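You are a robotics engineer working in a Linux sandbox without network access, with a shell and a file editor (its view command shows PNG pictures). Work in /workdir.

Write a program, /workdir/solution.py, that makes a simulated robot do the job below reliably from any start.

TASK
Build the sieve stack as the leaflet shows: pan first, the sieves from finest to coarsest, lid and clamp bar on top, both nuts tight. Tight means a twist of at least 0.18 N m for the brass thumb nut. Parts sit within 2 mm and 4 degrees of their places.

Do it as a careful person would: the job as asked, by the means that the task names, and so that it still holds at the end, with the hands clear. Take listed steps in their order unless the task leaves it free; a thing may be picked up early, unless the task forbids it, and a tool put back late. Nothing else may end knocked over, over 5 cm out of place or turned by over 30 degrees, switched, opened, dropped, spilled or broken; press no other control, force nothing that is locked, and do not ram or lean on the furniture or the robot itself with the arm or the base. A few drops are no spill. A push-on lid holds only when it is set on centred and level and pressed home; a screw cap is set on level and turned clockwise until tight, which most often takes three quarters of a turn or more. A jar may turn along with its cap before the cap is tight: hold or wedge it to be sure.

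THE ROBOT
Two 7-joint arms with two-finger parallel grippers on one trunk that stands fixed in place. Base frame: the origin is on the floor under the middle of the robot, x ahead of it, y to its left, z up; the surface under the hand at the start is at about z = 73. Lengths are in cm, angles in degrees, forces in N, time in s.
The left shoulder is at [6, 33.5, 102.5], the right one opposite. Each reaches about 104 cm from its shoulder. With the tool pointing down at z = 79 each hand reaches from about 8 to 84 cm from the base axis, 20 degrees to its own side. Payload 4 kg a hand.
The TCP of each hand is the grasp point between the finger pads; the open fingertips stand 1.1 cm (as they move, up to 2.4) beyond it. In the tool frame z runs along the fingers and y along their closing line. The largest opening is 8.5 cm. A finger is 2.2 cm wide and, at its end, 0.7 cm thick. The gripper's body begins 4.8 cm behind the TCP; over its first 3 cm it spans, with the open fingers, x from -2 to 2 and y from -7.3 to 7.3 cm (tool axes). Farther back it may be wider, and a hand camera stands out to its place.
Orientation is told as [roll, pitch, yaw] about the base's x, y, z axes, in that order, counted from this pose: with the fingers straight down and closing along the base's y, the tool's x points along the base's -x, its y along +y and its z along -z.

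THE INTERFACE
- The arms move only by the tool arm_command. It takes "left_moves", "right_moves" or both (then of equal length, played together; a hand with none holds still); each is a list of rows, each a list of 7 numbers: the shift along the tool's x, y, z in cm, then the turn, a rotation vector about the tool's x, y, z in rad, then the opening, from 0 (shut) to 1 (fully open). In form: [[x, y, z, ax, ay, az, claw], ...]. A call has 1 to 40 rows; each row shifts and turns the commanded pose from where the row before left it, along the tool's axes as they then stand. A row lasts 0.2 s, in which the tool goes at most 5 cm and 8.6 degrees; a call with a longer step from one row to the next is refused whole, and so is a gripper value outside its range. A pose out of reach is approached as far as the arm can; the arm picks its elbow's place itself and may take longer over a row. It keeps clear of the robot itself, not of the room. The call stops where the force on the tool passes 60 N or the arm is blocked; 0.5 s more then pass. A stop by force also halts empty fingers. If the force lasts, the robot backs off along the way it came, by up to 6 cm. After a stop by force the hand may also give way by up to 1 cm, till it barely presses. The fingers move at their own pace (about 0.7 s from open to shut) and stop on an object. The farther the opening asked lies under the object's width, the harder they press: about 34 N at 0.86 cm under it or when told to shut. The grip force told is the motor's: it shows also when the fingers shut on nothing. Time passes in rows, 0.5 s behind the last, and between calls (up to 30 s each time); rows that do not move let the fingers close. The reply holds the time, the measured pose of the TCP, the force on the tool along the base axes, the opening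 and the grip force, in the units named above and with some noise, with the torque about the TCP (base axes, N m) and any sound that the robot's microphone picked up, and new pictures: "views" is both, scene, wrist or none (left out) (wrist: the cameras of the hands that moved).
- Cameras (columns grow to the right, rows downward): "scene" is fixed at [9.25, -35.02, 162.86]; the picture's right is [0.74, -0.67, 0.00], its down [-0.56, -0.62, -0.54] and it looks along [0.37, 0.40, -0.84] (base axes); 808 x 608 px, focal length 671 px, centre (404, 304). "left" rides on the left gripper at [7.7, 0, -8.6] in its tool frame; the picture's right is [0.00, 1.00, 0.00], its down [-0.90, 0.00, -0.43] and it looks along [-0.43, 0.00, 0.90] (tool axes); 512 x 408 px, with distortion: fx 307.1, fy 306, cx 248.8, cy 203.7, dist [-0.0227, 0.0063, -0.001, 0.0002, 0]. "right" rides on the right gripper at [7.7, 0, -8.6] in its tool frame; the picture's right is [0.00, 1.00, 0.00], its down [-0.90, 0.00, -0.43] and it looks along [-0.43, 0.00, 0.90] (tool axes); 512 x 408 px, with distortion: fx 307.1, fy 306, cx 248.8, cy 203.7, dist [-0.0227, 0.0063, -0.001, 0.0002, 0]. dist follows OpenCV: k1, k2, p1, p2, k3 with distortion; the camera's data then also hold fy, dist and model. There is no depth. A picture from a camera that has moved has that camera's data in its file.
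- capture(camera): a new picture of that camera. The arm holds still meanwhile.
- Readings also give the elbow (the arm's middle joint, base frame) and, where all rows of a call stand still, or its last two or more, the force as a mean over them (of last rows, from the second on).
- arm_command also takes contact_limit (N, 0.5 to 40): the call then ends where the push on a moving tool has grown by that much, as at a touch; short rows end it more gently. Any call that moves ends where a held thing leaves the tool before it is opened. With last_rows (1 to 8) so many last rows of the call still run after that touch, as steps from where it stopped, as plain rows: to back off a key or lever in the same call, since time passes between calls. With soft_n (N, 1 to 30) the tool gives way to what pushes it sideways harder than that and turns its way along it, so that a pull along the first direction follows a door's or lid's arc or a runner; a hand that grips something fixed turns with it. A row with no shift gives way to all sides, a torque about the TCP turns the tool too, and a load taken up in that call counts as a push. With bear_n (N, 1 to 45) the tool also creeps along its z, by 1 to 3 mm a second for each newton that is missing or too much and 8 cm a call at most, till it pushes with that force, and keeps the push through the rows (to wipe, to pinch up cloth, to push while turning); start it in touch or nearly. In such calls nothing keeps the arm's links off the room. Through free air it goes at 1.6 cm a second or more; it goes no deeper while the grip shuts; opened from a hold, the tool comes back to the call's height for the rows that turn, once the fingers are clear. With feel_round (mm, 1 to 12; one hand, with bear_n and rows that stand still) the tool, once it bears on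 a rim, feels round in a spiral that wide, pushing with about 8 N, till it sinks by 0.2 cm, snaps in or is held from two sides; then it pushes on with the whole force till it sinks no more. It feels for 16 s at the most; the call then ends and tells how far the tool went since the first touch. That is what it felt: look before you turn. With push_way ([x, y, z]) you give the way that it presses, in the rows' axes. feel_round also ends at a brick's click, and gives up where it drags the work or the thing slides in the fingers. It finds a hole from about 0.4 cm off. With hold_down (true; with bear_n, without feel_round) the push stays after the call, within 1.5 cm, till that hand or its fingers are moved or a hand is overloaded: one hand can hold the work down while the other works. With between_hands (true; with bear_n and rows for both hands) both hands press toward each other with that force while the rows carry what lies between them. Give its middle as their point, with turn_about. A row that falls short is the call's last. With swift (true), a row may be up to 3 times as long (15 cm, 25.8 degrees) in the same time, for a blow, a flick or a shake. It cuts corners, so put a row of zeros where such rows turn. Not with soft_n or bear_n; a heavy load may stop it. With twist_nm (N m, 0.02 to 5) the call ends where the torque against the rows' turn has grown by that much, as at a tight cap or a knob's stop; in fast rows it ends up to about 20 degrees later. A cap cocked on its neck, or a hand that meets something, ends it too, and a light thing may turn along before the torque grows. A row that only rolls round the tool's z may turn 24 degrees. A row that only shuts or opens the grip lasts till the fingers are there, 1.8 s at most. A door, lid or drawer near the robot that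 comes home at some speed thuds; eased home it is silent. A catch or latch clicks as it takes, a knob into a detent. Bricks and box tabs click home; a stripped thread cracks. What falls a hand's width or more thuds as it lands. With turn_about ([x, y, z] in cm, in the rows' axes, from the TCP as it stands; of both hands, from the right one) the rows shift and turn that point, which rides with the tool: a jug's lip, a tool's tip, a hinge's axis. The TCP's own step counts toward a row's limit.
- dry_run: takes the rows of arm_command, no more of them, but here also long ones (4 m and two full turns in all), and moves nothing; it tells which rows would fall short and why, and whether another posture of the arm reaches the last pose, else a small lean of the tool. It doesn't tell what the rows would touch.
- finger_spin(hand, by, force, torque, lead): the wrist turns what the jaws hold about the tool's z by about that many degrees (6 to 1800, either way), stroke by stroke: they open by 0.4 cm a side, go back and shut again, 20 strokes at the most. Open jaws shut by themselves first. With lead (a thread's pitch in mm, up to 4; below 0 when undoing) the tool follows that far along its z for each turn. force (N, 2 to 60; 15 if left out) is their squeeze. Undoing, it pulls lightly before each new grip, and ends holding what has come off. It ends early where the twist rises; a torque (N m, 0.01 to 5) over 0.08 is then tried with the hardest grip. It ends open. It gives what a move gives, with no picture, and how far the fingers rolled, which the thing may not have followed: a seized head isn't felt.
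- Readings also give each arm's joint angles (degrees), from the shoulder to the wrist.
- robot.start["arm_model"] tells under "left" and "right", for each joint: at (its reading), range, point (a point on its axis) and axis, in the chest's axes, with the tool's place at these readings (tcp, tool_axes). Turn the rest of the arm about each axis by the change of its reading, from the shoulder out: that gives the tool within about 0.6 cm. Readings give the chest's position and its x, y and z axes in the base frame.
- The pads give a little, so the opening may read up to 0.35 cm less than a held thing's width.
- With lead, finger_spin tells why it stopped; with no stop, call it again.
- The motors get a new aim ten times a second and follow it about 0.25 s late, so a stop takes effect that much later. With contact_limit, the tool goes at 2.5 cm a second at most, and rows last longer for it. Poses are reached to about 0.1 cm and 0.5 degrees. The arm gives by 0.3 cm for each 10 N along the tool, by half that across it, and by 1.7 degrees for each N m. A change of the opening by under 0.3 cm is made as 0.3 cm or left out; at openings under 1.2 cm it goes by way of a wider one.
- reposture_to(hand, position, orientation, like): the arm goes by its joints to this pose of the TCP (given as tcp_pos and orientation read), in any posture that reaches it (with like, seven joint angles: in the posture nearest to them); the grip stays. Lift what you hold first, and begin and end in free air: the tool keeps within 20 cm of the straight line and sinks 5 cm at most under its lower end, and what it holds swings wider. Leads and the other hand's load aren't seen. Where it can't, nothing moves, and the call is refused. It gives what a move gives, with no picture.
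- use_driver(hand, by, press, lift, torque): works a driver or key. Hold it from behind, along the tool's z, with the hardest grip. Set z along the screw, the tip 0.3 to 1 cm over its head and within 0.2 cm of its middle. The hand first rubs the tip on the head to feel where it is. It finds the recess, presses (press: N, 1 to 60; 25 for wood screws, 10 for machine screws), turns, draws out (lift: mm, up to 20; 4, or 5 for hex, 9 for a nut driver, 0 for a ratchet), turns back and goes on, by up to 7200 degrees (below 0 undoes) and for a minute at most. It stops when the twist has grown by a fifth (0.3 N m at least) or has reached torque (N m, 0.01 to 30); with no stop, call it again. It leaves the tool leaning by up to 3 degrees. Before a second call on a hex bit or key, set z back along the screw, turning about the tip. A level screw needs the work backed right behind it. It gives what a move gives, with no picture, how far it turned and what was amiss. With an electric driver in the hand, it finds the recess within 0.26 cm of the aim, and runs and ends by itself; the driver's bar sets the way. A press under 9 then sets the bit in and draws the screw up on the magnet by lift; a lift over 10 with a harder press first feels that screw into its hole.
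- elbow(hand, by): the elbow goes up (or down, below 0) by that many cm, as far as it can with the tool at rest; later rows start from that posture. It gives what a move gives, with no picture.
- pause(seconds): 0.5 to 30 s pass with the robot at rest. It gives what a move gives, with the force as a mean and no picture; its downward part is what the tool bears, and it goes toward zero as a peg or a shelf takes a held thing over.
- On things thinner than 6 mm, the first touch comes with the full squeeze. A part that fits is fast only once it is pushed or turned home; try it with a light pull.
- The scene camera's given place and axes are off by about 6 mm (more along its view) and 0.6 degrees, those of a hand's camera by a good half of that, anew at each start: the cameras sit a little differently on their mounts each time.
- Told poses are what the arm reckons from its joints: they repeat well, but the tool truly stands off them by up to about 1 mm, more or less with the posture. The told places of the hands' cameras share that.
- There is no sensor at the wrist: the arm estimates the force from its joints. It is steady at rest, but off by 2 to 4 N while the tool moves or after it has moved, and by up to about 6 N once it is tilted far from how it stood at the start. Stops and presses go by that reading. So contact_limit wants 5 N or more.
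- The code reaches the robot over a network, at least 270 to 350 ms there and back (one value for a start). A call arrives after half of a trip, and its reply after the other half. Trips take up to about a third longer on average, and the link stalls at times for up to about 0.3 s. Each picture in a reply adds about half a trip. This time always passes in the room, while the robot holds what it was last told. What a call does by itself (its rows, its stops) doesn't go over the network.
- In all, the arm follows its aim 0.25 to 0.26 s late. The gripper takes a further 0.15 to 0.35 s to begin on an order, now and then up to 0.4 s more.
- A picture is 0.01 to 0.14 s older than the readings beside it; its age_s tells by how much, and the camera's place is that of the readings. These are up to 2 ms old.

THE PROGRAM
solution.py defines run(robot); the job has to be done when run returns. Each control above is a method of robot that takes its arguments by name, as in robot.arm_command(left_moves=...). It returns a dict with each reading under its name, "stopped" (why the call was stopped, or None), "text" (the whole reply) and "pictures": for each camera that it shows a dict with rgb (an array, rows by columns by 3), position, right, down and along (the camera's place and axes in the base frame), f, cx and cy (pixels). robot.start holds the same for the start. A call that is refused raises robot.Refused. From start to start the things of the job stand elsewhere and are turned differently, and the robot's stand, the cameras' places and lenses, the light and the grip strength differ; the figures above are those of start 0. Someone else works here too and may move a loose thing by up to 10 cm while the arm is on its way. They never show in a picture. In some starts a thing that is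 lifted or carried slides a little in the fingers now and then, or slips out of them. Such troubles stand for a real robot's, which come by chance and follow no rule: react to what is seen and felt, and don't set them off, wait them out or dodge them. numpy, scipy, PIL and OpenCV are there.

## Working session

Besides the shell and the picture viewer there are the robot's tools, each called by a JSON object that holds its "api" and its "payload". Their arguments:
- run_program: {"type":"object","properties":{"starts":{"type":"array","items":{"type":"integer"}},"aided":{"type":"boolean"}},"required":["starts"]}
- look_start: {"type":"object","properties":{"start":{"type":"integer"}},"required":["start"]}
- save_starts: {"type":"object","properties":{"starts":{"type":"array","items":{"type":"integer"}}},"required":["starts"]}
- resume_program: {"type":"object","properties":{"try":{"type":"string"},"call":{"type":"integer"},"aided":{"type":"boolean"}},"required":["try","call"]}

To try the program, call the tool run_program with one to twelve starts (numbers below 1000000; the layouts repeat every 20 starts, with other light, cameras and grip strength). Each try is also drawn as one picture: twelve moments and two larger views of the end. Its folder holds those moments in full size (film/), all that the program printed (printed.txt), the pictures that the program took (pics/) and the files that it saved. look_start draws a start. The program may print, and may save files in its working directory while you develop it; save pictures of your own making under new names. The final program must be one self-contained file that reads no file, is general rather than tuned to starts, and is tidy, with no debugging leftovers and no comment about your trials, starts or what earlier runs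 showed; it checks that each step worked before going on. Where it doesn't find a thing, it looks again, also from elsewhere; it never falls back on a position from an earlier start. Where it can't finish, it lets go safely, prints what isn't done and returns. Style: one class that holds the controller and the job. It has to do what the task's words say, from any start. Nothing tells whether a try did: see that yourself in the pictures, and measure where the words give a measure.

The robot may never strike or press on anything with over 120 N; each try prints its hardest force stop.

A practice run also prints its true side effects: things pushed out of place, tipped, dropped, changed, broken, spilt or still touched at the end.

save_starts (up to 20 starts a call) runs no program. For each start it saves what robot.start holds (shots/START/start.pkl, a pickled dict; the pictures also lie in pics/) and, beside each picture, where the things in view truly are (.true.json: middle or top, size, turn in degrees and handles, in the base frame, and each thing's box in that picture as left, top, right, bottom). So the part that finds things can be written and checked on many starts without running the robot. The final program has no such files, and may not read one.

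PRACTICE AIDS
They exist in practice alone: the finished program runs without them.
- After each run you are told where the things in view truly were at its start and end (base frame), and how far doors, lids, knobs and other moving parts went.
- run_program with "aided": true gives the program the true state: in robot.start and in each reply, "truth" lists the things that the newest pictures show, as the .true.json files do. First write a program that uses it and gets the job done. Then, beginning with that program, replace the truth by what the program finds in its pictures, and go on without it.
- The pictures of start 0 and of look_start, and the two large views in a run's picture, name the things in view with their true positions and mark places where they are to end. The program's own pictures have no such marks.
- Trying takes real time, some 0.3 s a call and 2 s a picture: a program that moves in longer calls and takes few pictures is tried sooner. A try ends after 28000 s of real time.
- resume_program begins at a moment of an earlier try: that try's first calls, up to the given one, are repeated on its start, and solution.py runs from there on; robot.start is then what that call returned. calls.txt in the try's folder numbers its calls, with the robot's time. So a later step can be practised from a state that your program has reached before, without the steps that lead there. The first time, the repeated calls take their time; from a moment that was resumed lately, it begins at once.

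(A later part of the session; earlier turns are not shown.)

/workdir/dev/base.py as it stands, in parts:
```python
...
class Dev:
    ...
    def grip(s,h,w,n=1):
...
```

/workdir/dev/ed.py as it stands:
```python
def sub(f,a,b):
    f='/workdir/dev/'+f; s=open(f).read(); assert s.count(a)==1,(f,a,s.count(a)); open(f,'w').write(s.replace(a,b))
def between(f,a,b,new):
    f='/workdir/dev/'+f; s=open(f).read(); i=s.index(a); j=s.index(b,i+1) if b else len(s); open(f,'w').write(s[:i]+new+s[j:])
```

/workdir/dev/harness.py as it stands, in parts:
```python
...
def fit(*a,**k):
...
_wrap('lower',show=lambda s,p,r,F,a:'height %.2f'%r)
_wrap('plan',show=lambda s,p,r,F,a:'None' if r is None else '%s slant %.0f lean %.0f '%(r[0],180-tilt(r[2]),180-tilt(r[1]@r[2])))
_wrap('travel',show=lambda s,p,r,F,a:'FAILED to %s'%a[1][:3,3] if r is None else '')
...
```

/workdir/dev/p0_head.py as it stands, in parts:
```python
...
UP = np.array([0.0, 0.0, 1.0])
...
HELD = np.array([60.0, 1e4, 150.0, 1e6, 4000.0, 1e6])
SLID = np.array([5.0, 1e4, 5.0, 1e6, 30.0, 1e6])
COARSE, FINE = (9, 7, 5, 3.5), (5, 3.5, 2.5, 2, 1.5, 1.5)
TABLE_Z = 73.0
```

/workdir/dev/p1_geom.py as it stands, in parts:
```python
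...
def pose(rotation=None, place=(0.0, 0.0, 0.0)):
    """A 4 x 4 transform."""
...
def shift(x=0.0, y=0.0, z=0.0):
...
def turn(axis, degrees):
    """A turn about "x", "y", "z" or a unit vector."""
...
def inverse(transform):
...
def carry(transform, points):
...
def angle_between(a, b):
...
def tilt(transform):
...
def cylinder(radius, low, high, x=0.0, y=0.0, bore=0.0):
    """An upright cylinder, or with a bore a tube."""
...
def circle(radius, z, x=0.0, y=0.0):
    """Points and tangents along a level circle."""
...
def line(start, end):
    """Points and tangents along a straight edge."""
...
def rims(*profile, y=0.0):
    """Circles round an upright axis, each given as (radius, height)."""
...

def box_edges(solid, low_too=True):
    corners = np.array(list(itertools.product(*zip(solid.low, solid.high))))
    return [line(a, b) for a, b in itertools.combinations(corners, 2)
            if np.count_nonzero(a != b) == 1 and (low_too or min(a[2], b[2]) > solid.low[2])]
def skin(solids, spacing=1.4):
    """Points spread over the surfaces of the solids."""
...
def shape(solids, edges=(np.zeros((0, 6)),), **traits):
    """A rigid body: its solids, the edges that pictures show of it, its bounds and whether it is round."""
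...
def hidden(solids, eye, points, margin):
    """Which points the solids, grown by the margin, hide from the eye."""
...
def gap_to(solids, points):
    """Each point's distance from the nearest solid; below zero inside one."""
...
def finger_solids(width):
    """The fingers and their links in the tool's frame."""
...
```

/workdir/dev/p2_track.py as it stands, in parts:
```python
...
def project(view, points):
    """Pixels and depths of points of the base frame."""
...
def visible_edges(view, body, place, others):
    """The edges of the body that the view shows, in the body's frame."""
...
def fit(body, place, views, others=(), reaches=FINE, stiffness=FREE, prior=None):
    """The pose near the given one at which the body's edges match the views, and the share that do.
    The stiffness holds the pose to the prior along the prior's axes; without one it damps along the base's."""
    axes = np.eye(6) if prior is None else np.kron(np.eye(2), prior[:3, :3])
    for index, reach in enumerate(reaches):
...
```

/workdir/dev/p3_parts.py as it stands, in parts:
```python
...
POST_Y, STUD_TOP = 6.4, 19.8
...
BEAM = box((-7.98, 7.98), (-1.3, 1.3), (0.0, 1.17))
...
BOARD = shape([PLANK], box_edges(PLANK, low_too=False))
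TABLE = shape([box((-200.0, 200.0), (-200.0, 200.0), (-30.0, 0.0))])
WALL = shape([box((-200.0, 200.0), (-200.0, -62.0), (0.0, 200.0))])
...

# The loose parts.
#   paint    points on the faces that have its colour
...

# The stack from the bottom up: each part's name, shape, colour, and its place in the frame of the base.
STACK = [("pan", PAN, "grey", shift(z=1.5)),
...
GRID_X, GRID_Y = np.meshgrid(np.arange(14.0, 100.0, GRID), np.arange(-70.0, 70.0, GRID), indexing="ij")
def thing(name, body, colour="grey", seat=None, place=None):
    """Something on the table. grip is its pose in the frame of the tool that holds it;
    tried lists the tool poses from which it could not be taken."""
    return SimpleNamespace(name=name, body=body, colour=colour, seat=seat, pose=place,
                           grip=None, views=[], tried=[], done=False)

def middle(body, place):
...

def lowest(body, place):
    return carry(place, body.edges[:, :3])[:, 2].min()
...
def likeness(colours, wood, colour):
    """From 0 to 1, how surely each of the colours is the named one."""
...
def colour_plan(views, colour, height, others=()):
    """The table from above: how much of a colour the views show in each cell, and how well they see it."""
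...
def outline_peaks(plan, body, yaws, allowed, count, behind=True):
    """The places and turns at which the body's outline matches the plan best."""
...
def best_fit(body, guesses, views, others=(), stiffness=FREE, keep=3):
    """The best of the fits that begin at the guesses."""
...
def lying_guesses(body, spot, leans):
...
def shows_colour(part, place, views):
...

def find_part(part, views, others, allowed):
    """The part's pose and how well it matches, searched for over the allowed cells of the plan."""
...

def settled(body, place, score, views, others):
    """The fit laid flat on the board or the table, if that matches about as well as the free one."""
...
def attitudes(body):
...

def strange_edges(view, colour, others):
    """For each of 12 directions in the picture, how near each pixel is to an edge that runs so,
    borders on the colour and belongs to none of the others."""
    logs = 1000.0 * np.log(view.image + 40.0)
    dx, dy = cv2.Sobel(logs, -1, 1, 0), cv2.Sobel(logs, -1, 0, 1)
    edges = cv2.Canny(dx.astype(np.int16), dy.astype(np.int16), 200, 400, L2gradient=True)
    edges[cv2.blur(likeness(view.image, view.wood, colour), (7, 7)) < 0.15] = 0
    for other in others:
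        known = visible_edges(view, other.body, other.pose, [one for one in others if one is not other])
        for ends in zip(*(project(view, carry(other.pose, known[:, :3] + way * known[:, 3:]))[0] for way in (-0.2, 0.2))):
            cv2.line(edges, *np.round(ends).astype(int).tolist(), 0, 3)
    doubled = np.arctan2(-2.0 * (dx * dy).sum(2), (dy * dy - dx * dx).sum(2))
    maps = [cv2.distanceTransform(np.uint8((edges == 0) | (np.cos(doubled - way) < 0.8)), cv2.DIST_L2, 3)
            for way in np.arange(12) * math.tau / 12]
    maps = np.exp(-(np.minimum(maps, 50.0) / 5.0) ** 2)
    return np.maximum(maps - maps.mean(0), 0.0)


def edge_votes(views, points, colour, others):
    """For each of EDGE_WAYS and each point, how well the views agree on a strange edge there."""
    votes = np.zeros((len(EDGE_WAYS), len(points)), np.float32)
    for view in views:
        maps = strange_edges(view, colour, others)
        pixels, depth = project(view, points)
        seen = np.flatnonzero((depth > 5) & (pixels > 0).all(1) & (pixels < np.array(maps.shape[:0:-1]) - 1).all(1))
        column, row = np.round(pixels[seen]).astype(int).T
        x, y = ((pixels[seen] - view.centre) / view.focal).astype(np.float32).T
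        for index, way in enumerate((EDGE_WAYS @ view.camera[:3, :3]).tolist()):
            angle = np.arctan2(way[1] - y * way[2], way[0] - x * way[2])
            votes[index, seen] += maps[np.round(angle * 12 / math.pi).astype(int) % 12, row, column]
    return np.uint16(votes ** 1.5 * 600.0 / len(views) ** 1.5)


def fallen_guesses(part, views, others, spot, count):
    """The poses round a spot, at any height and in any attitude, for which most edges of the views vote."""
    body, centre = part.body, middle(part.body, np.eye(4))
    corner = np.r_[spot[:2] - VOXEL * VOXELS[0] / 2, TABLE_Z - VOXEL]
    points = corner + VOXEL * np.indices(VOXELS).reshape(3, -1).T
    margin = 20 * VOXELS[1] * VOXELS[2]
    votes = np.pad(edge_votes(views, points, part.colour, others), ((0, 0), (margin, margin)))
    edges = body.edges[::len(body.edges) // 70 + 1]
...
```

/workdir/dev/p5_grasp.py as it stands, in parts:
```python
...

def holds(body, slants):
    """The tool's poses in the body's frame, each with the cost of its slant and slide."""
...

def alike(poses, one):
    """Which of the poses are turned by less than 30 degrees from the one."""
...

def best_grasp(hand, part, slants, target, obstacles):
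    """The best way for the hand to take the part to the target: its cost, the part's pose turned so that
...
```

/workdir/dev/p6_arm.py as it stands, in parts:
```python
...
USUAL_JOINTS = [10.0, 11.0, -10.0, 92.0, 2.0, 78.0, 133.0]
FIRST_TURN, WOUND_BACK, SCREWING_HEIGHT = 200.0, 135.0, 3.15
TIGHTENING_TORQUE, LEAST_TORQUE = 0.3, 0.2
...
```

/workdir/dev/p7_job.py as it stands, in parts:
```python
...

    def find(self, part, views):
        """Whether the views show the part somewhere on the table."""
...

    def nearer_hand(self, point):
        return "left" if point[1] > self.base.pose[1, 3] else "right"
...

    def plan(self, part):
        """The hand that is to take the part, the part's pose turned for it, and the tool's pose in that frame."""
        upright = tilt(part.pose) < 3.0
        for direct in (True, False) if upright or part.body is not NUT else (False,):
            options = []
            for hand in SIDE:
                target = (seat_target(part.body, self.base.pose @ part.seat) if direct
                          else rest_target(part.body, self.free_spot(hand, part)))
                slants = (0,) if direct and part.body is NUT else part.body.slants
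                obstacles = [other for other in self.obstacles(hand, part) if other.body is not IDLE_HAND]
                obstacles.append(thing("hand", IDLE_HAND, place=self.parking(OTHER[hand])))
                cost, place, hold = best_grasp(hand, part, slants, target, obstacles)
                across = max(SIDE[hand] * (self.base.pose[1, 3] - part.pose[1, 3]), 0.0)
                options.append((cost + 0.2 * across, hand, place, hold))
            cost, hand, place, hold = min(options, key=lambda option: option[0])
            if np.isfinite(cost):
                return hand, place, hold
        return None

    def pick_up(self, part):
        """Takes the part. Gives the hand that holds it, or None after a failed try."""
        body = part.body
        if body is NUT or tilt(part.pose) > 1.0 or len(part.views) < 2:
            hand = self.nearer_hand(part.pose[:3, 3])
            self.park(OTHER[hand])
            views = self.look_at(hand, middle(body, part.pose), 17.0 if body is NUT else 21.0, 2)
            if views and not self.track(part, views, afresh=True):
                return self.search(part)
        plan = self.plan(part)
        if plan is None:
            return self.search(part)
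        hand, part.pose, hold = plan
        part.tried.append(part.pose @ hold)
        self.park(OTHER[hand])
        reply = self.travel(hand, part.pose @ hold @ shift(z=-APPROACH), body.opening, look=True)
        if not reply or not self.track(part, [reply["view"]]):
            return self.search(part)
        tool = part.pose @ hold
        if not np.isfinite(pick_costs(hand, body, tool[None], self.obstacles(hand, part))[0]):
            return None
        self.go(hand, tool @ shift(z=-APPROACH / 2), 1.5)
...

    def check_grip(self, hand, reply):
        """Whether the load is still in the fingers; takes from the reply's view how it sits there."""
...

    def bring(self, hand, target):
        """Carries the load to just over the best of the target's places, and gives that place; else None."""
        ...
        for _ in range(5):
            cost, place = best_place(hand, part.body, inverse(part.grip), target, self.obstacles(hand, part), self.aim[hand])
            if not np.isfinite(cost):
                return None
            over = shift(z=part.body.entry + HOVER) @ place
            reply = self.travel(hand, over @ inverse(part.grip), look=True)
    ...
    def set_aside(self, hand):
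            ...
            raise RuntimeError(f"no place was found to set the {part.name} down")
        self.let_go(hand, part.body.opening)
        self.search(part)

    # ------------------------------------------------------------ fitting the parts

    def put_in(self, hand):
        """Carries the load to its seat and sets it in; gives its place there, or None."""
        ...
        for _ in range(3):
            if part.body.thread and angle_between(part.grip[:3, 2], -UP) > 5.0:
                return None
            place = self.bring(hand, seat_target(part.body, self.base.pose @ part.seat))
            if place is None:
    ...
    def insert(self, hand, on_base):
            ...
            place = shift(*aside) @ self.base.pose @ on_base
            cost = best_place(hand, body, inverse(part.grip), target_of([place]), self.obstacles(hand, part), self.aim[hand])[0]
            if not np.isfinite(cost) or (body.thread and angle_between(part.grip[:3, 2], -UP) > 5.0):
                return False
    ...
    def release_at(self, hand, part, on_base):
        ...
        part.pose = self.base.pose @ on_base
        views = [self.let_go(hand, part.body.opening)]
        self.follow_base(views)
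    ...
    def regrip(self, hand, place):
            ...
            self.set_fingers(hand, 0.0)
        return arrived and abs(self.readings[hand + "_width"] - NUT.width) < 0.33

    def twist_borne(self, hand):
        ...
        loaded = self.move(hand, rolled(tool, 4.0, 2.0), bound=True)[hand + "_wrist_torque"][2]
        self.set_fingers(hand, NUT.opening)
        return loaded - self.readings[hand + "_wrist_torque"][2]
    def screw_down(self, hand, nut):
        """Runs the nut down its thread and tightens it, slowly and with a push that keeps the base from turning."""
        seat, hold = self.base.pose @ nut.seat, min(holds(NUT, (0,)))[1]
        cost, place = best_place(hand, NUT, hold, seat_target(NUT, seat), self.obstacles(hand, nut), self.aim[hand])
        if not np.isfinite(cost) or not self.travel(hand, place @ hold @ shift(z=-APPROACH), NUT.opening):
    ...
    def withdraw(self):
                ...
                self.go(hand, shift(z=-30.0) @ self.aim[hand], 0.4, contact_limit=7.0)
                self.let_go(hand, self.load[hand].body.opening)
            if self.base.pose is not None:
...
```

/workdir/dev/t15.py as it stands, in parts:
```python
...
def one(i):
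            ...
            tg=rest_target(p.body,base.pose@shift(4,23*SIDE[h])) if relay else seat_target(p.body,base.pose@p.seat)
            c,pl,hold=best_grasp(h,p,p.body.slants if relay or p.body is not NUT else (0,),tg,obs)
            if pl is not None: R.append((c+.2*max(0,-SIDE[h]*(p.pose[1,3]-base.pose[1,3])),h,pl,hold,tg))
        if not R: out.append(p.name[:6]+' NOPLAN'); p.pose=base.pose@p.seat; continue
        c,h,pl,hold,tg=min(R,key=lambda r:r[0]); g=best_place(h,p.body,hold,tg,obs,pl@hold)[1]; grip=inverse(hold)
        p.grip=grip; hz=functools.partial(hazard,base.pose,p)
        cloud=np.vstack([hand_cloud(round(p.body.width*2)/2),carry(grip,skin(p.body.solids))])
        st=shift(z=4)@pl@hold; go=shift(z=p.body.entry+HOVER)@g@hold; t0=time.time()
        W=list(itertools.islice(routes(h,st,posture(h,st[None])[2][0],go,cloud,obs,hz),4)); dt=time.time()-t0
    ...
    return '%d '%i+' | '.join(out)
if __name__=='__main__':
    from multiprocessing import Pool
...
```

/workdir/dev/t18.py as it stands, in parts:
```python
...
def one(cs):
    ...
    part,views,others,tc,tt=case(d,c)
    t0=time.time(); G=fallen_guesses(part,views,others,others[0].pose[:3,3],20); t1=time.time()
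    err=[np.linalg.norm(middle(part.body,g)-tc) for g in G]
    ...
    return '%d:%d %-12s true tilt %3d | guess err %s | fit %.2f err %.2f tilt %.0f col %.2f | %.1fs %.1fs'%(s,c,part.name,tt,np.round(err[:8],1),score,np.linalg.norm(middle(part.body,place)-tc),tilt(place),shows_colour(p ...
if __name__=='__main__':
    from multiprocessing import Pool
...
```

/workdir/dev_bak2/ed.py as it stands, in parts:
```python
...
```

View /workdir/view/a.png

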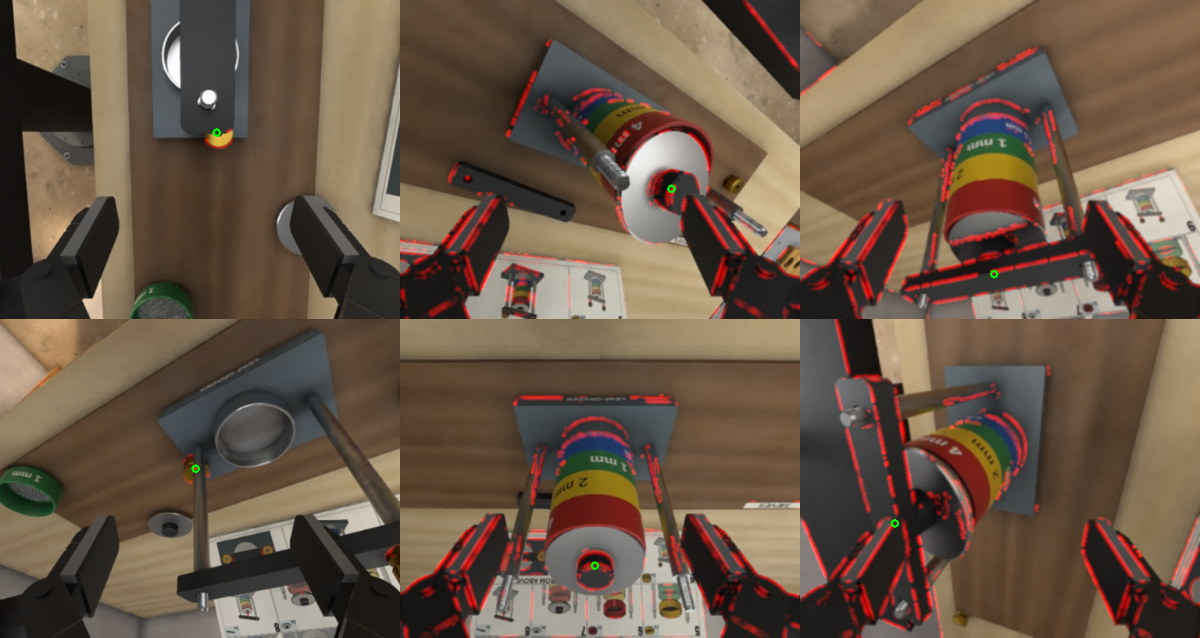

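```bash
cd /workdir; cat > /tmp/e1.py <<'EOF'
import sys; sys.path.insert(0,'dev')
from ed import *
# ---- geometry
sub('p1_geom.py','''def box_edges(solid, low_too=True):
    corners = np.array(list(itertools.product(*zip(solid.low, solid.high))))
    return [line(a, b) for a, b in itertools.combinations(corners, 2)''','''def corners(solid):
    return np.array(list(itertools.product(*zip(solid.low, solid.high))))


def box_edges(solid, low_too=True):
    return [line(a, b) for a, b in itertools.combinations(corners(solid), 2)''')
sub('p2_track.py','''    The stiffness holds the pose to the prior along the prior's axes; without one it damps along the base's."""
    axes = np.eye(6) if prior is None else np.kron(np.eye(2), prior[:3, :3])''','''    The stiffness holds the pose to the prior along the tool's axes; without one it damps along the base's."""
    axes = np.eye(6) if prior is None else np.kron(np.eye(2), views[0].tool[:3, :3])''')
# ---- models
between('p3_parts.py','# The loose parts.','# The stack from the bottom up','''
def grasp(pinch, width, opening, depths, slants, cost=0.0, slides=(0,), floor=-np.inf, faces=False):
    """A way to hold a body. The pads close on the pinch along the body's y, or with faces along its z; the pinch lies
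    one of the depths beyond the TCP. The tool may lean about the closing line by the slants and hold off the pinch
    by the slides. The fingertips stay over the floor."""
    frame = shift(*pinch) @ (turn("z", math.degrees(math.atan2(pinch[1], pinch[0])) - 90) @ turn("x", -90)
                             if faces else np.eye(4))
    return SimpleNamespace(frame=frame, width=width, opening=opening, depths=depths, slants=slants, cost=cost,
                           slides=slides, floor=floor, sides=(0, 180) if any(pinch[:2]) else (0,))


# The loose parts.
#   paint    points on the faces that have its colour
#   leans    the ways it mostly lies, as (degrees, in how many directions)
#   grasps   the grasp in which it is fitted, then those for a part that has fallen badly
#   rests    the leans at which it may be let go, with their costs: it rights itself, or at 90 lies on its side
#   entry    how far it goes down into its seat; play: how far off it may be and still go in
#   thread   how far it is then screwed down
SLIGHT, ALL_ROUND = (0, 9, 18, 27), range(30, 151, 15)
RING_SOLIDS = [cylinder(3.6, 0.0, 0.77), cylinder(3.96, 0.77, 3.4, bore=3.7), cylinder(3.7, 0.77, 0.96)]
RING_RIMS = rims((3.96, 3.4), (3.7, 3.4), (3.96, 0.77), (3.7, 0.96), (3.6, 0.0))
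RING_TRAITS = dict(paint=np.vstack(rims((3.83, 3.4), (3.96, 1.5), (3.96, 2.7), (3.7, 1.7), (3.7, 2.7))),
                   grasps=[grasp((0.0, 3.745, 2.5), 0.5, 3.0, (1.7,), SLIGHT, floor=1.3),
                           grasp((0.0, 0.0, 1.6), 7.8, 8.5, (0.4,), ALL_ROUND, cost=1.0),
                           grasp((3.0, 0.0, 1.7), 3.3, 5.5, (1.2,), (0,), cost=4.0, faces=True)],
                   leans=((0, 1), (13, 4)), rests={0: 0.0, 25: 1.0, 45: 2.0, 55: 4.0, 90: 12.0},
                   entry=0.7, play=0.15, thread=0.0)
PAN = shape(RING_SOLIDS, RING_RIMS, **RING_TRAITS)
SIEVE = shape(RING_SOLIDS, RING_RIMS + rims((3.4, 0.96)), **RING_TRAITS)
LID = shape([cylinder(3.6, 0.0, 0.77), cylinder(3.93, 0.77, 1.1), cylinder(1.375, 1.1, 2.38)],
            rims((3.93, 1.1), (1.375, 1.1), (1.375, 2.38), (3.6, 0.0)),
            paint=np.vstack(rims((3.4, 1.1), (2.2, 1.1), (3.0, 0.0))),
            grasps=[grasp((0.0, 0.0, 1.9), 2.75, 5.5, (1.8,), SLIGHT + (40,), floor=1.35),
                    grasp((0.0, 0.0, 0.93), 7.75, 8.5, (0.4, 0.8), ALL_ROUND, cost=1.0),
                    grasp((2.8, 0.0, 0.55), 1.0, 3.5, (1.6,), (0,), cost=3.0, faces=True)],
            leans=((0, 1), (13, 4)), rests={0: 0.0, 25: 1.0, 45: 2.0, 68: 4.0}, entry=0.7, play=0.15, thread=0.0)
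BAR = shape([BEAM], box_edges(BEAM) + [circle(0.42, z, x) for x in (-POST_Y, POST_Y) for z in (0.0, 1.17)],
            paint=np.vstack([line((-5.5, y, z), (5.5, y, z)) for y, z in ((0, 0), (0, 1.17), (-1.3, 0.6), (1.3, 0.6))]),
            grasps=[grasp((0.0, 0.0, 0.85), 2.6, 4.5, (1.8,), SLIGHT + (45,), slides=(0, 2, 3.3), floor=0.28),
                    grasp((0.0, 0.3, 0.585), 1.1, 3.5, (1.6,), (0, 20, 40), cost=2.0, slides=(0, 3.3), faces=True)],
            leans=((0, 1), (7, 4)), rests={0: 0.0, 45: 2.0}, entry=2.3, play=0.12, thread=0.0)
NUT = shape([cylinder(1.5, 0.0, 0.31), cylinder(1.1, 0.31, 0.67), cylinder(1.5, 0.67, 1.9), cylinder(1.2, 1.9, 2.0)],
            rims((1.5, 0.0), (1.5, 0.31), (1.5, 0.67), (1.5, 1.9), (0.39, 2.0), (0.39, 0.0)),
            paint=np.vstack(rims((0.9, 0.0), (0.9, 2.0), (1.5, 1.3))),
            grasps=[grasp((0.0, 0.0, 1.05), 3.0, 5.0, (1.8,), (0,), floor=0.3),
                    grasp((0.0, 0.0, 1.05), 3.0, 5.0, (1.8,), (15, 30, 45, 60), floor=0.3),
                    grasp((0.0, 0.0, 1.35), 3.0, 5.0, (1.8,), (75, 90, 105)),
                    grasp((0.0, 0.0, 0.6), 3.0, 5.0, (1.8, 2.1), (120, 135, 150))],
            leans=((0, 1), (26, 6), (90, 12), (180, 1)), rests={0: 0.0, 15: 0.5, 30: 1.5, 90: 8.0},
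            entry=0.3, play=0.08, thread=0.8)

''')
sub('p3_parts.py','''    """Something on the table. grip is its pose in the frame of the tool that holds it;''','''    """Something on the table. grasp is the way it is held and grip its pose in the frame of the tool that holds it;''')
sub('p3_parts.py','grip=None, views','grasp=None, grip=None, views')
# ---- finder
between('p3_parts.py','def strange_edges(','def fallen_guesses(','''def strange_edges(view, colour, others):
    """For each of 12 directions in the picture, how far each pixel is from an edge that runs so,
    borders on the colour and belongs neither to the fingers nor to the others."""
    logs = 1000.0 * np.log(view.image + 40.0)
    dx, dy = cv2.Sobel(logs, -1, 1, 0), cv2.Sobel(logs, -1, 0, 1)
    known = np.zeros(view.image.shape[:2], np.uint8)
    for solid in view.fingers:
        pixels, depth = project(view, carry(view.tool, corners(solid)))
        if depth.min() > 1.0:
            cv2.fillConvexPoly(known, cv2.convexHull(pixels.astype(np.int32)), 1)
    known = cv2.dilate(known, np.ones((11, 11)))
    for other in others:
        shown = visible_edges(view, other.body, other.pose, [one for one in others if one is not other])
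        ends = [project(view, carry(other.pose, shown[:, :3] + way * shown[:, 3:]))[0] for way in (-0.2, 0.2)]
        cv2.polylines(known, list(np.stack(ends, 1).round().astype(np.int32)), False, 1, 3)
    edges = cv2.Canny(dx.astype(np.int16), dy.astype(np.int16), 200, 400, L2gradient=True) > 0
    edges &= (known == 0) & (cv2.blur(likeness(view.image, view.wood, colour), (7, 7)) > 0.15)
    doubled = np.arctan2(-2.0 * (dx * dy).sum(2), (dy * dy - dx * dx).sum(2))
    return np.minimum([cv2.distanceTransform(np.uint8(~edges | (np.cos(doubled - way) < 0.8)), cv2.DIST_L2, 3)
                       for way in np.arange(12) * math.tau / 12], 100.0)


def edge_support(view, strange, points, ways, slack):
    """For each of the ways and each point, from 0 to 1, how near the view has a strange edge that runs that way.
    The slack is in cm; edges that run every way, as in a mesh, do not count."""
    pixels, depth = project(view, points)
    inside = np.clip(pixels, 0, np.array(strange.shape[:0:-1]) - 1)
    column, row = inside.round().astype(int).T
    near = np.exp(-(strange[:, row, column] * (depth / view.focal[0] / slack).astype(np.float32)) ** 2)
    near = np.maximum(near - near.mean(0), 0.0) * ((inside == pixels).all(1) & (depth > 5.0))
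    x, y = ((pixels - view.centre) / view.focal).astype(np.float32).T
    right, down, along = np.moveaxis(ways @ view.camera[:3, :3], -1, 0).astype(np.float32)
    sectors = np.round(np.arctan2(down - y * along, right - x * along) * (12 / math.pi)).astype(np.int8) % 12
    return near[sectors, np.arange(len(points))]


def strange_share(part, place, views, stranges, others):
    """The share of the part's edges, at a pose, that lie on strange edges of the views."""
    support = []
    for view, strange in zip(views, stranges):
        shown = visible_edges(view, part.body, place, others)
        support += list(edge_support(view, strange, carry(place, shown[:, :3]), shown[:, 3:] @ place[:3, :3].T, 0.2))
    return sum(support) / (len(support) + 10)


''')
between('p3_parts.py','def fallen_guesses(',None,'''def fallen_guesses(body, views, stranges, spot, count):
    """The poses round a spot, at any height and in any attitude, for which most strange edges of the views vote."""
    centre = middle(body, np.eye(4))
    points = np.r_[spot[:2] - VOXEL * VOXELS[0] / 2, TABLE_Z - VOXEL] + VOXEL * np.indices(VOXELS).reshape(3, -1).T
    votes = sum(edge_support(view, strange, points, EDGE_WAYS[:, None], 0.45) for view, strange in zip(views, stranges))
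    margin = 20 * VOXELS[1] * VOXELS[2]
    votes = np.pad(np.uint16(600.0 * (votes / len(views)) ** 1.5), ((0, 0), (margin, margin)))
    edges = body.edges[::len(body.edges) // 70 + 1]
    results = []
    for attitude in attitudes(body):
        shown = edges[~hidden(body.solids, carry(attitude.T, 40.0 * UP), edges[:, :3], -0.15)]
        steps = np.round(carry(attitude, shown[:, :3] - centre) / VOXEL).astype(int)
        ways = np.abs(carry(attitude, shown[:, 3:]) @ EDGE_WAYS.T).argmax(1)
        total = np.zeros(len(points), np.uint16)
        for first, way in zip(margin + steps @ (VOXELS[1] * VOXELS[2], VOXELS[2], 1), ways):
            total += votes[way, first:first + len(points)]
        best = total.argmax()
        results.append((total[best] / (len(shown) + 10), shift(*points[best]) @ attitude @ shift(*-centre)))
    return [place for _, place in sorted(results, key=lambda result: -result[0])[:count]]


def find_fallen(part, views, others, spot, guesses):
    """Fits of the part, each with how well it matches, that lie round a spot and explain strange edges."""
    body, views = part.body, views_of(shift(*spot), views, 5)
    if not views:
        return []
    stranges = [strange_edges(view, part.colour, others) for view in views]
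    rough = [fit(body, guess, views, others, COARSE) for guess in guesses + fallen_guesses(body, views, stranges, spot, 20)]
    rough = [place for place, _ in sorted(rough, key=lambda result: -result[1])[:5]]
    twins = [shift(x) for x in (-1.2, -0.6, 0.6, 1.2)] if body is BAR else [upturned(body)]
    fits = [fit(body, place, views, others, COARSE[1:] + FINE) for place in rough + [rough[0] @ twin for twin in twins]]
    return [(place, score) for place, score in fits if strange_share(part, place, views, stranges, others) > 0.15
            and shows_colour(part, place, views) > 0.3]
''')
sub('p3_parts.py','''def lowest(body, place):''','''def upturned(body):
    """The turn that puts the body upside down where it is."""
    return shift(z=body.high[2]) @ turn("x", 180)


def lowest(body, place):''')
# ---- grasping
between('p5_grasp.py','def holds(','def alike(','''def holds(grasp):
    """The tool's poses in the frame of a body that is held so, each with its cost."""
    tips = skin(finger_solids(grasp.width)[::6])
    for slant, slide, side, depth in itertools.product(either_way(grasp.slants), either_way(grasp.slides),
                                                       grasp.sides, grasp.depths):
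        hold = shift(slide) @ grasp.frame @ turn("y", slant) @ turn("z", side) @ DOWN @ shift(z=-depth)
        raised = max(grasp.floor - carry(hold, tips)[:, 2].min(), 0.0)
        yield grasp.cost + 0.05 * abs(slant) + 0.3 * abs(slide) + 3.0 * (depth - grasp.depths[0]), shift(z=raised) @ hold


def grasp_cloud(grasp):
    """Points on the hand as it is open for the grasp, and on its fingers as they hold."""
    return np.vstack([hand_cloud(grasp.opening), skin(finger_solids(grasp.width)[::6])])


def pick_costs(hand, grasp, tools, obstacles):
    return awkwardness(hand, [tools, tools @ shift(z=-APPROACH)], grasp_cloud(grasp), obstacles)


def best_place(hand, grasp, hold, target, obstacles, start):
    """The cost and the pose of the best of the target's places for a body that is held so, from a tool pose."""
    tools, cloud = target.places @ hold, grasp_cloud(grasp)
    over = shift(z=target.hover) @ tools
    stations = [tools, over] + [target.places @ turn("z", -angle) @ hold for angle in target.screwing]
    costs = awkwardness(hand, stations, cloud, obstacles) + target.costs + turning(hand, start, tools)
    able = np.isfinite(costs)
    if target.way_in and able.any():
        way_in = [offset @ over[able] for offset in target.way_in]
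        costs[able] += np.minimum(0.3 * awkwardness(hand, way_in, cloud, obstacles), 2.5)
    return costs.min(), target.places[costs.argmin()]


''')
between('p5_grasp.py','def best_grasp(',None,'''def best_grasp(hand, part, grasps, target, obstacles):
    """The best way for the hand to take the part to the target: its cost, the part's pose as turned for it,
    the grasp, and the tool's pose in the part's frame."""
    places = spun(part.body, part.pose)
    options = []
    for grasp in grasps:
        for cost, hold in holds(grasp):
            costs = cost + pick_costs(hand, grasp, places @ hold, obstacles)
            options.append((costs + sum(4.0 * alike(places @ hold, tool) for tool in part.tried), grasp, hold))
    best = np.inf, None, None, None
    for costs, grasp, hold in sorted(options, key=lambda option: option[0].min()):
        if costs.min() < best[0]:
            easiest = places[costs.argmin()] @ hold
            cost, goal = best_place(hand, grasp, hold, target, obstacles, easiest)
            costs = costs + cost + turning(hand, goal @ hold, places @ hold) - turning(hand, goal @ hold, easiest[None])
            best = min(best, (costs.min(), places[costs.argmin()], grasp, hold), key=lambda option: option[0])
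    return best


def target_of(places, costs=0.0, hover=HOVER, screwing=(), way_in=()):
    """Places for a held body, with their costs. The body halts over them by hover, has to turn there by
    the angles of screwing, and best comes to the halt by the offsets of way_in."""
    return SimpleNamespace(places=np.array(places), costs=np.array(costs), hover=hover, screwing=screwing, way_in=way_in)


def seat_target(body, seat):
    """The poses in which a body is set into its seat, from behind if it can be, or onto its thread."""
    places, hover = spun(body, shift(z=body.thread) @ seat), body.entry + HOVER
    if body.thread:
        return target_of(places, hover=hover, screwing=(90, 180))
    low = min(TABLE_Z + 4.0 - seat[2, 3], 0.0)
    return target_of(places, hover=hover, way_in=[shift(3.0), shift(9.3), shift(9.3, 0.0, low)])


def rest_target(body, spot):
    """The poses in which a body may be let go on a spot."""
    places, costs = [], []
    for lean in either_way(body.rests):
        place = turn("x" if body is BAR else "y", lean) @ shift(*-middle(body, np.eye(4)))
        place = shift(z=-lowest(body, place)) @ place
        places += [spot @ turn("z", heading) @ place for heading in range(0, 360, 30)]
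        costs += [body.rests[abs(lean)]] * 12
    return target_of(places, costs, hover=2.0)


def grip_in_view(body, grip, view):
    """The pose of a held body in the tool's frame by the view, and how well it matches."""
    before = view.tool @ grip
    place, score = fit(body, before, [view], (), FINE, HELD, before)
    leans = (0, -12, 12, -25, 25) + ((-40, 40, -55, 55) if score < 0.25 else ())
    guesses = [view.tool @ shift(z=1.7 + drop) @ turn("y", lean) @ shift(z=-1.7) @ grip
               for lean in leans for drop in (0.0, 0.5)]
    slid, slid_score = max((fit(body, guess, [view], (), COARSE + FINE, SLID, guess) for guess in guesses),
                           key=lambda result: result[1])
    if slid_score > max(score + 0.08, 0.3):
        place, score = slid, slid_score
    return inverse(view.tool) @ place, score
''')
# ---- job
between('p7_job.py','    def find(self','    def nearer_hand(','''    def find(self, part, views, spots=()):
        """Whether the views show the part: lying on the table, or fallen in any way round one of the spots."""
        x, y = self.board.pose[:2, 3]
        allowed = (np.abs(GRID_X - x - 3.5) < 21.5) & (np.abs(GRID_Y - y) < 54.0)
        if self.leaflet.pose is not None:
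            cells = np.stack([GRID_X, GRID_Y, np.full_like(GRID_X, TABLE_Z)], -1)
            allowed &= carry(inverse(self.leaflet.pose), cells)[..., 0] < -1.0
        body, others = part.body, self.neighbours(part)
        peaks = colour_peaks(part, views, others, allowed)
        fits = find_lying(part, views, others, peaks)
        if spots:
            guesses = [place for place, _ in fits] + [shift(z=z) @ self.base.pose @ part.seat for z in (0.0, body.entry)]
            spots = apart(list(spots) + [peak[:3, 3] + (TABLE_Z + 2.0) * UP for peak in peaks], 9.0)
            fits = [result for spot in spots for result in find_fallen(part, views, others, spot, guesses)
                    if is_borne(body, result[0], others + [self.table, self.board])]
        place, score = max(fits, key=lambda result: result[1], default=(None, 0.0))
        if score < 0.33:
            return False
        place = place @ upturned(body) if body is BAR and tilt(place) > 90.0 else place
        part.views = views_of(place, views, 4)
        part.pose = settled(body, place, score, part.views, others)[0]
        return True

    def search(self, part):
        """Looks for a part that is not where it was: round that place, round the base and over the whole table."""
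        top = carry(self.base.pose, UP * max([2.0] + [other.seat[2, 3] + 1.0 for other in self.parts if other.done]))
        last = top if part.pose is None else np.r_[middle(part.body, part.pose)[:2], TABLE_Z + 2.0]
        if np.linalg.norm((last - top)[:2]) < 13.0:
            last = np.r_[(last + top)[:2] / 2, top[2]]
        hand, part.pose, views = self.nearer_hand(last), None, []
        for one, spot in ((hand, last), (hand, None), (OTHER[hand], top), (OTHER[hand], None), (hand, top)):
            self.park(OTHER[one])
            new = self.survey(one) if spot is None else self.look_at(one, spot, 29.0, 3)
            if new and spot is not None and np.linalg.norm(spot - top) < 13.0:
                self.follow_base(new)
            views += new
            if new and self.find(part, views, [last, top]):
                return
        raise RuntimeError(f"the {part.name} was not found")

''')
between('p3_parts.py','def find_part(','def settled(','''def colour_peaks(part, views, others, allowed):
    """The spots, among the allowed cells of the plan, where the part's colour and outline show best."""
    plan = colour_plan(views, part.colour, TABLE_Z + 0.7 + 0.6 * part.body.high[2], others[:1])
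    for other in others:
        cells = np.stack([GRID_X, GRID_Y, np.full_like(GRID_X, middle(other.body, other.pose)[2])], -1)
        cells = carry(inverse(other.pose), cells)
        cells[..., 2] = 0.85
        allowed = allowed & (gap_to(other.body.solids, cells) > 0.7 * part.body.high[1])
    peaks = outline_peaks(plan, part.body, range(-90, 90, 6) if part.body is BAR else [0], allowed, 3)
    return [spot for spot, match in peaks if match >= 0.5 * peaks[0][1]]


def find_lying(part, views, others, spots):
    """Fits of the part, each with how well it matches, that lie on the table at the spots."""
    fits = []
    for spot in spots:
        near = views_of(shift(z=TABLE_Z + 1.0) @ spot, views, 4)
        if near:
            place, score = best_fit(part.body, lying_guesses(part.body, spot, part.body.leans), near, others)
            if abs(lowest(part.body, place) - TABLE_Z - 0.5) < 1.2 and shows_colour(part, place, near) > 0.3:
                fits.append((place, score))
    return fits


''')
sub('p3_parts.py','def find_fallen(','''def apart(points, distance):
    """The points without those that lie near an earlier one."""
    kept = []
    for point in points:
        if all(np.linalg.norm((point - other)[:2]) > distance for other in kept):
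            kept.append(point)
    return kept


def is_borne(body, place, others):
    """Whether the body at this pose touches one of the others and is sunk into none."""
    points = carry(place, skin(body.solids, 0.6))
    return -1.0 < min(gap_to(other.body.solids, carry(inverse(other.pose), points)).min() for other in others) < 0.7


def find_fallen(''')
between('p7_job.py','    def plan(self','    def check_grip(','''    def plan(self, part):
        """The hand that is to take the part, the part's pose turned for it, the grasp, and the tool's pose in the
        part's frame. A part that cannot go straight to its seat is first laid on the board."""
        body = part.body
        for direct in (True, False) if tilt(part.pose) < 3.0 or body is not NUT else (False,):
            options = []
            for hand in SIDE:
                target = (seat_target(body, self.base.pose @ part.seat) if direct
                          else rest_target(body, self.free_spot(hand, part)))
                obstacles = [other for other in self.obstacles(hand, part) if other.body is not IDLE_HAND]
                obstacles.append(thing("hand", IDLE_HAND, place=self.parking(OTHER[hand])))
                cost, *way = best_grasp(hand, part, body.grasps[:1] if direct else body.grasps, target, obstacles)
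                across = max(SIDE[hand] * (self.base.pose[1, 3] - part.pose[1, 3]), 0.0)
                options.append((cost + 0.2 * across, hand, *way))
            cost, *way = min(options, key=lambda option: option[0])
            if cost < (20.0 if direct else np.inf):
                return way
        return None

    def pick_up(self, part):
        """Takes the part. Gives the hand that holds it, or None after a failed try."""
        body = part.body
        if body is NUT or tilt(part.pose) > 1.0 or len(part.views) < 2:
            hand = self.nearer_hand(part.pose[:3, 3])
            self.park(OTHER[hand])
            views = self.look_at(hand, middle(body, part.pose), 17.0 if body is NUT else 21.0, 2)
            if views and not self.track(part, views, afresh=True):
                return self.search(part)
        if self.in_seat(part):
            return None
        plan = self.plan(part)
        if plan is None:
            return self.search(part)
        hand, part.pose, part.grasp, hold = plan
        part.tried.append(part.pose @ hold)
        self.park(OTHER[hand])
        reply = self.travel(hand, part.pose @ hold @ shift(z=-APPROACH), part.grasp.opening, look=True)
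        if not reply or not self.track(part, [reply["view"]]):
            return self.search(part)
        tool = part.pose @ hold
        if not np.isfinite(pick_costs(hand, part.grasp, tool[None], self.obstacles(hand, part))[0]):
            return None
        self.go(hand, tool @ shift(z=-APPROACH / 2), 1.5, **{"contact_limit": 10.0} if tilt(part.pose) > 35.0 else {})
        reply = self.go(hand, tool, 0.5, look=True, contact_limit=10.0)
        if reply["arrived"] and self.track(part, [reply["view"]]):
            error = inverse(self.measured(hand)) @ part.pose @ hold
            if np.linalg.norm(error[:3, 3]) < 0.5:
                if body is NUT and abs(error[0, 3]) > 0.06:
                    self.go(hand, self.aim[hand] @ shift(error[0, 3]))
                self.set_fingers(hand, 0.0)
                part.grip, part.views, self.load[hand] = inverse(hold), [], part
                if self.holding(hand) and self.check_grip(hand, self.rise(hand, 4.0, look=True)):
                    part.tried = []
                    return hand
        self.let_go(hand, part.grasp.opening)
        return self.search(part)

    def holding(self, hand):
        return abs(self.readings[hand + "_width"] - self.load[hand].grasp.width) < 0.33

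''')
sub('p7_job.py','''best_place(hand, part.body, inverse(part.grip), target, self.obstacles(hand, part), self.aim[hand])
            if not np.isfinite(cost):
                return None
            over = shift(z=part.body.entry + HOVER) @ place''','''self.place_for(hand, target)
            if not np.isfinite(cost):
                return None
            over = shift(z=target.hover) @ place''')
sub('p7_job.py','''    def bring(self''','''    def place_for(self, hand, target):
        """The cost and the pose of the best of the target's places for the load."""
        part = self.load[hand]
        return best_place(hand, part.grasp, inverse(part.grip), target, self.obstacles(hand, part), self.aim[hand])

    def bring(self''')
sub('p7_job.py','''best_place(hand, body, inverse(part.grip), target_of([place]), self.obstacles(hand, part), self.aim[hand])[0]''','''self.place_for(hand, target_of([place]))[0]''')
sub('p7_job.py','''        self.let_go(hand, part.body.opening)
        self.search(part)

    # ---''','''        self.let_go(hand, part.grasp.opening)
        self.search(part)

    # ---''')
sub('p7_job.py','''            if part.body.thread and angle_between(part.grip[:3, 2], -UP) > 5.0:
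                return None
''','''            if not self.held_to_fit(part):
                return None
''')
sub('p7_job.py','''(body.thread and angle_between(part.grip[:3, 2], -UP) > 5.0):''','''not self.held_to_fit(part):''')
sub('p7_job.py','''    def put_in(self''','''    @staticmethod
    def held_to_fit(part):
        """Whether the part sits in the fingers so that it can be fitted: a nut has to be in line with the wrist."""
        return part.grasp is part.body.grasps[0] and not (part.body.thread and tilt(DOWN @ part.grip) > 5.0)

    def put_in(self''')
sub('p7_job.py','views = [self.let_go(hand, part.body.opening)]','views = [self.let_go(hand, part.grasp.opening)]')
sub('p7_job.py','''            self.let_go(hand, part.body.opening)
            self.search(part)
        return hand''','''            self.let_go(hand, part.grasp.opening)
            self.search(part)
        return hand''')
sub('p7_job.py','self.load[hand].body.opening','self.load[hand].grasp.opening')
sub('p7_job.py','''        seat, hold = self.base.pose @ nut.seat, min(holds(NUT, (0,)))[1]
        cost, place = best_place(hand, NUT, hold,''','''        seat, nut.grasp, hold = self.base.pose @ nut.seat, NUT_GRASP, next(holds(NUT_GRASP))[1]
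        cost, place = best_place(hand, NUT_GRASP, hold,''')
s=open('dev/p7_job.py').read().replace('NUT.opening','NUT_GRASP.opening').replace('NUT.width','NUT_GRASP.width'); open('dev/p7_job.py','w').write(s)
sub('p6_arm.py','FIRST_TURN, WOUND_BACK','NUT_GRASP = NUT.grasps[0]\nFIRST_TURN, WOUND_BACK')
# tests
sub('harness.py',"'%s slant %.0f lean %.0f '%(r[0],180-tilt(r[2]),180-tilt(r[1]@r[2])))","'%s grasp %d slant %.0f lean %.0f '%(r[0],[g is r[2] for g in p.body.grasps].index(True),180-tilt(r[3]),180-tilt(r[1]@r[3])))")
between('t18.py',"    t0=time.time(); G","if __name__",'''    t0=time.time(); base=others[0]; top=base.pose[:3,3]+[0,0,8]
    F=find_fallen(part,views,others,top,[shift(z=z)@base.pose@part.seat for z in (0,part.body.entry)]); t1=time.time()
    F=[f for f in F if is_borne(part.body,f[0],others+[thing('t',TABLE,place=shift(z=73)),thing('b',BOARD,place=base.pose@shift(3))])]
    if not F: return '%d:%d %s none'%(s,c,part.name),np.zeros((300,300,3),np.uint8)
    place,score=max(F,key=lambda f:f[1]); S=[strange_edges(v,part.colour,others) for v in views]
    return '%d:%d %-12s true tilt %3d | n %d fit %.2f err %.2f tilt %.0f col %.2f strange %.2f| %.1fs'%(s,c,part.name,tt,len(F),score,np.linalg.norm(middle(part.body,place)-tc),tilt(place),shows_colour(part,place,views),strange_share(part,place,views,S,others),t1-t0),overlay(views[0],[(part.body,place)],others=others,size=(300,300))
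''')
EOF
python3 /tmp/e1.py; time python3 dev/t18.py
```

```text
10:97 pan          true tilt   0 | n 6 fit 0.73 err 0.13 tilt 1 col 0.88 strange 0.45| 1.2s
10:241 right nut    true tilt 180 | n 6 fit 0.70 err 0.17 tilt 177 col 0.43 strange 0.49| 1.0s
11:109 medium sieve true tilt  27 | n 6 fit 0.59 err 0.08 tilt 28 col 0.90 strange 0.41| 1.5s
11:143 clamp bar    true tilt   0 | n 9 fit 0.70 err 0.06 tilt 0 col 0.80 strange 0.46| 1.8s
3:106 finest sieve true tilt  54 | n 6 fit 0.63 err 0.13 tilt 53 col 0.82 strange 0.55| 1.4s
5:164 lid          true tilt  17 | n 5 fit 0.71 err 0.08 tilt 17 col 0.98 strange 0.52| 1.1s
5:444 clamp bar    true tilt  10 | n 9 fit 0.71 err 0.04 tilt 10 col 0.95 strange 0.57| 1.8s
7:126 fine sieve   true tilt  62 | n 6 fit 0.42 err 0.23 tilt 62 col 0.76 strange 0.37| 1.4s
real	0m9.643s
user	0m16.282s
sys	0m2.252s
```

```bash
cd /workdir; python3 - <<'EOF'
import sys; sys.path.insert(0,'dev')
from ed import *
sub('t15.py',"c,pl,hold=best_grasp(h,p,p.body.slants if relay or p.body is not NUT else (0,),tg,obs)","c,pl,gr,hold=best_grasp(h,p,p.body.grasps if relay else p.body.grasps[:1],tg,obs)")
sub('t15.py',"h,pl,hold,tg))","h,pl,hold,tg,gr))")
sub('t15.py',"c,h,pl,hold,tg=min(R,key=lambda r:r[0]); g=best_place(h,p.body,","c,h,pl,hold,tg,gr=min(R,key=lambda r:r[0]); g=best_place(h,gr,")
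sub('t15.py',"p.body.width","gr.width")
sub('t15.py',"p.body.entry+HOVER","tg.hover")
EOF
cat > dev/t19.py <<'EOF'
from t12 import *
def at(body,xyz,head,lean,ax='y',floor=None):
    p=turn('z',head)@turn(ax,lean)@shift(*-middle(body,np.eye(4)))
    return shift(xyz[0],xyz[1],xyz[2] if floor is None else floor-lowest(body,p))@p
CASES=[('ring up',2,lambda h:at(SIEVE,(10,-3,0),h,180,floor=0)),('ring side',2,lambda h:at(SIEVE,(11,-3,0),h,90,floor=0)),
 ('ring 65',2,lambda h:at(SIEVE,(11,-3,0),h,65,floor=0)),
 ('ring 62 stack',2,lambda h:turn('z',h)@at(SIEVE,(.48,0,9.2),0,62)),('ring 27 stack',3,lambda h:turn('z',h)@at(SIEVE,(.54,0,11.7),0,27)),
 ('ring up stack',3,lambda h:turn('z',h)@at(SIEVE,(.3,0,12),0,180)),
 ('ring 130',2,lambda h:at(SIEVE,(12,-3,0),h,130,floor=0)),
 ('lid up',5,lambda h:at(LID,(11,-3,0),h,180,floor=0)),('lid 152',5,lambda h:at(LID,(11,-3,0),h,152,floor=0)),('lid up stack',5,lambda h:turn('z',h)@at(LID,(0,0,15.6),0,180)),
 ('lid 17 stack',5,lambda h:turn('z',h)@at(LID,(.33,0,16.5),0,17)),('lid 60',5,lambda h:at(LID,(11,-3,0),h,60,floor=0)),
 ('bar side',6,lambda h:at(BAR,(12,-18,0),h,90,'x',floor=0)),('bar 50',6,lambda h:at(BAR,(12,-18,0),h,50,floor=0)),
 ('nut up',7,lambda h:at(NUT,(10,-3,0),h,180,floor=0)),('nut up plate',7,lambda h:at(NUT,(2.06+h/120,-7.77,0),h,180,floor=2.2)),('nut plate',7,lambda h:at(NUT,(4.5,-5+h/120,0),h,0,floor=2.2)),('nut lid',7,lambda h:at(NUT,(2.9,0,0),h,0,floor=16.1))]
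def one(a):
    i,(name,k,f)=a
    V,T,base,P,fixed=scene(i); fixed=fixed+[thing('wall',WALL,place=base.pose)]; p=P[k]; out=[]
    for q in P[:k]: q.pose=base.pose@q.seat
    obs=fixed+P[:k]; t0=time.time()
    for head in (0,90,180,300):
        p.pose=base.pose@f(head); R=[]
        for direct in (True,False):
            if direct and p.body is NUT and tilt(p.pose)>3: continue
            for h in SIDE:
                tg=seat_target(p.body,base.pose@p.seat) if direct else rest_target(p.body,base.pose@shift(4,23*SIDE[h]))
                c,pl,g,hold=best_grasp(h,p,p.body.grasps[:1] if direct else p.body.grasps,tg,obs)
                if np.isfinite(c) and (c<20 or not direct):
                    goal=best_place(h,g,hold,tg,obs,pl@hold)[1]
                    R.append((c,'%s%s g%d c%2.0f pick%3.0f put%3.0f rest%3.0f'%('D' if direct else 'a',h[0],[x is g for x in p.body.grasps].index(True),c,180-tilt(pl@hold),180-tilt(goal@hold),tilt(goal))))
            if R: break
        out.append(min(R)[1] if R else '%-33s'%'NONE')
    return '%-13s '%name+' | '.join(out)+' %.0fs'%((time.time()-t0)/4)
if __name__=='__main__':
    from multiprocessing import Pool
    with Pool(2) as Q:
        for r in Q.imap(one,[(int(sys.argv[1]),c) for c in CASES if len(sys.argv)<3 or sys.argv[2] in c[0]]): print(r)
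EOF
time python3 dev/t19.py 5
```

```text
Traceback (most recent call last):
  File "/workdir/dev/t19.py", line 35, in <module>
    for r in Q.imap(one,[(int(sys.argv[1]),c) for c in CASES if len(sys.argv)<3 or sys.argv[2] in c[0]]): print(r)
             ~~~~~~^^^^^^^^^^^^^^^^^^^^^^^^^^^^^^^^^^^^^^^^^^^^^^^^^^^^^^^^^^^^^^^^^^^^^^^^^^^^^^^^^^^^^
_pickle.PicklingError: Can't pickle <function <lambda> at 0x7fcdf87c80e0>: attribute lookup <lambda> on __main__ failed

real	0m0.292s
user	0m0.413s
sys	0m0.047s
```

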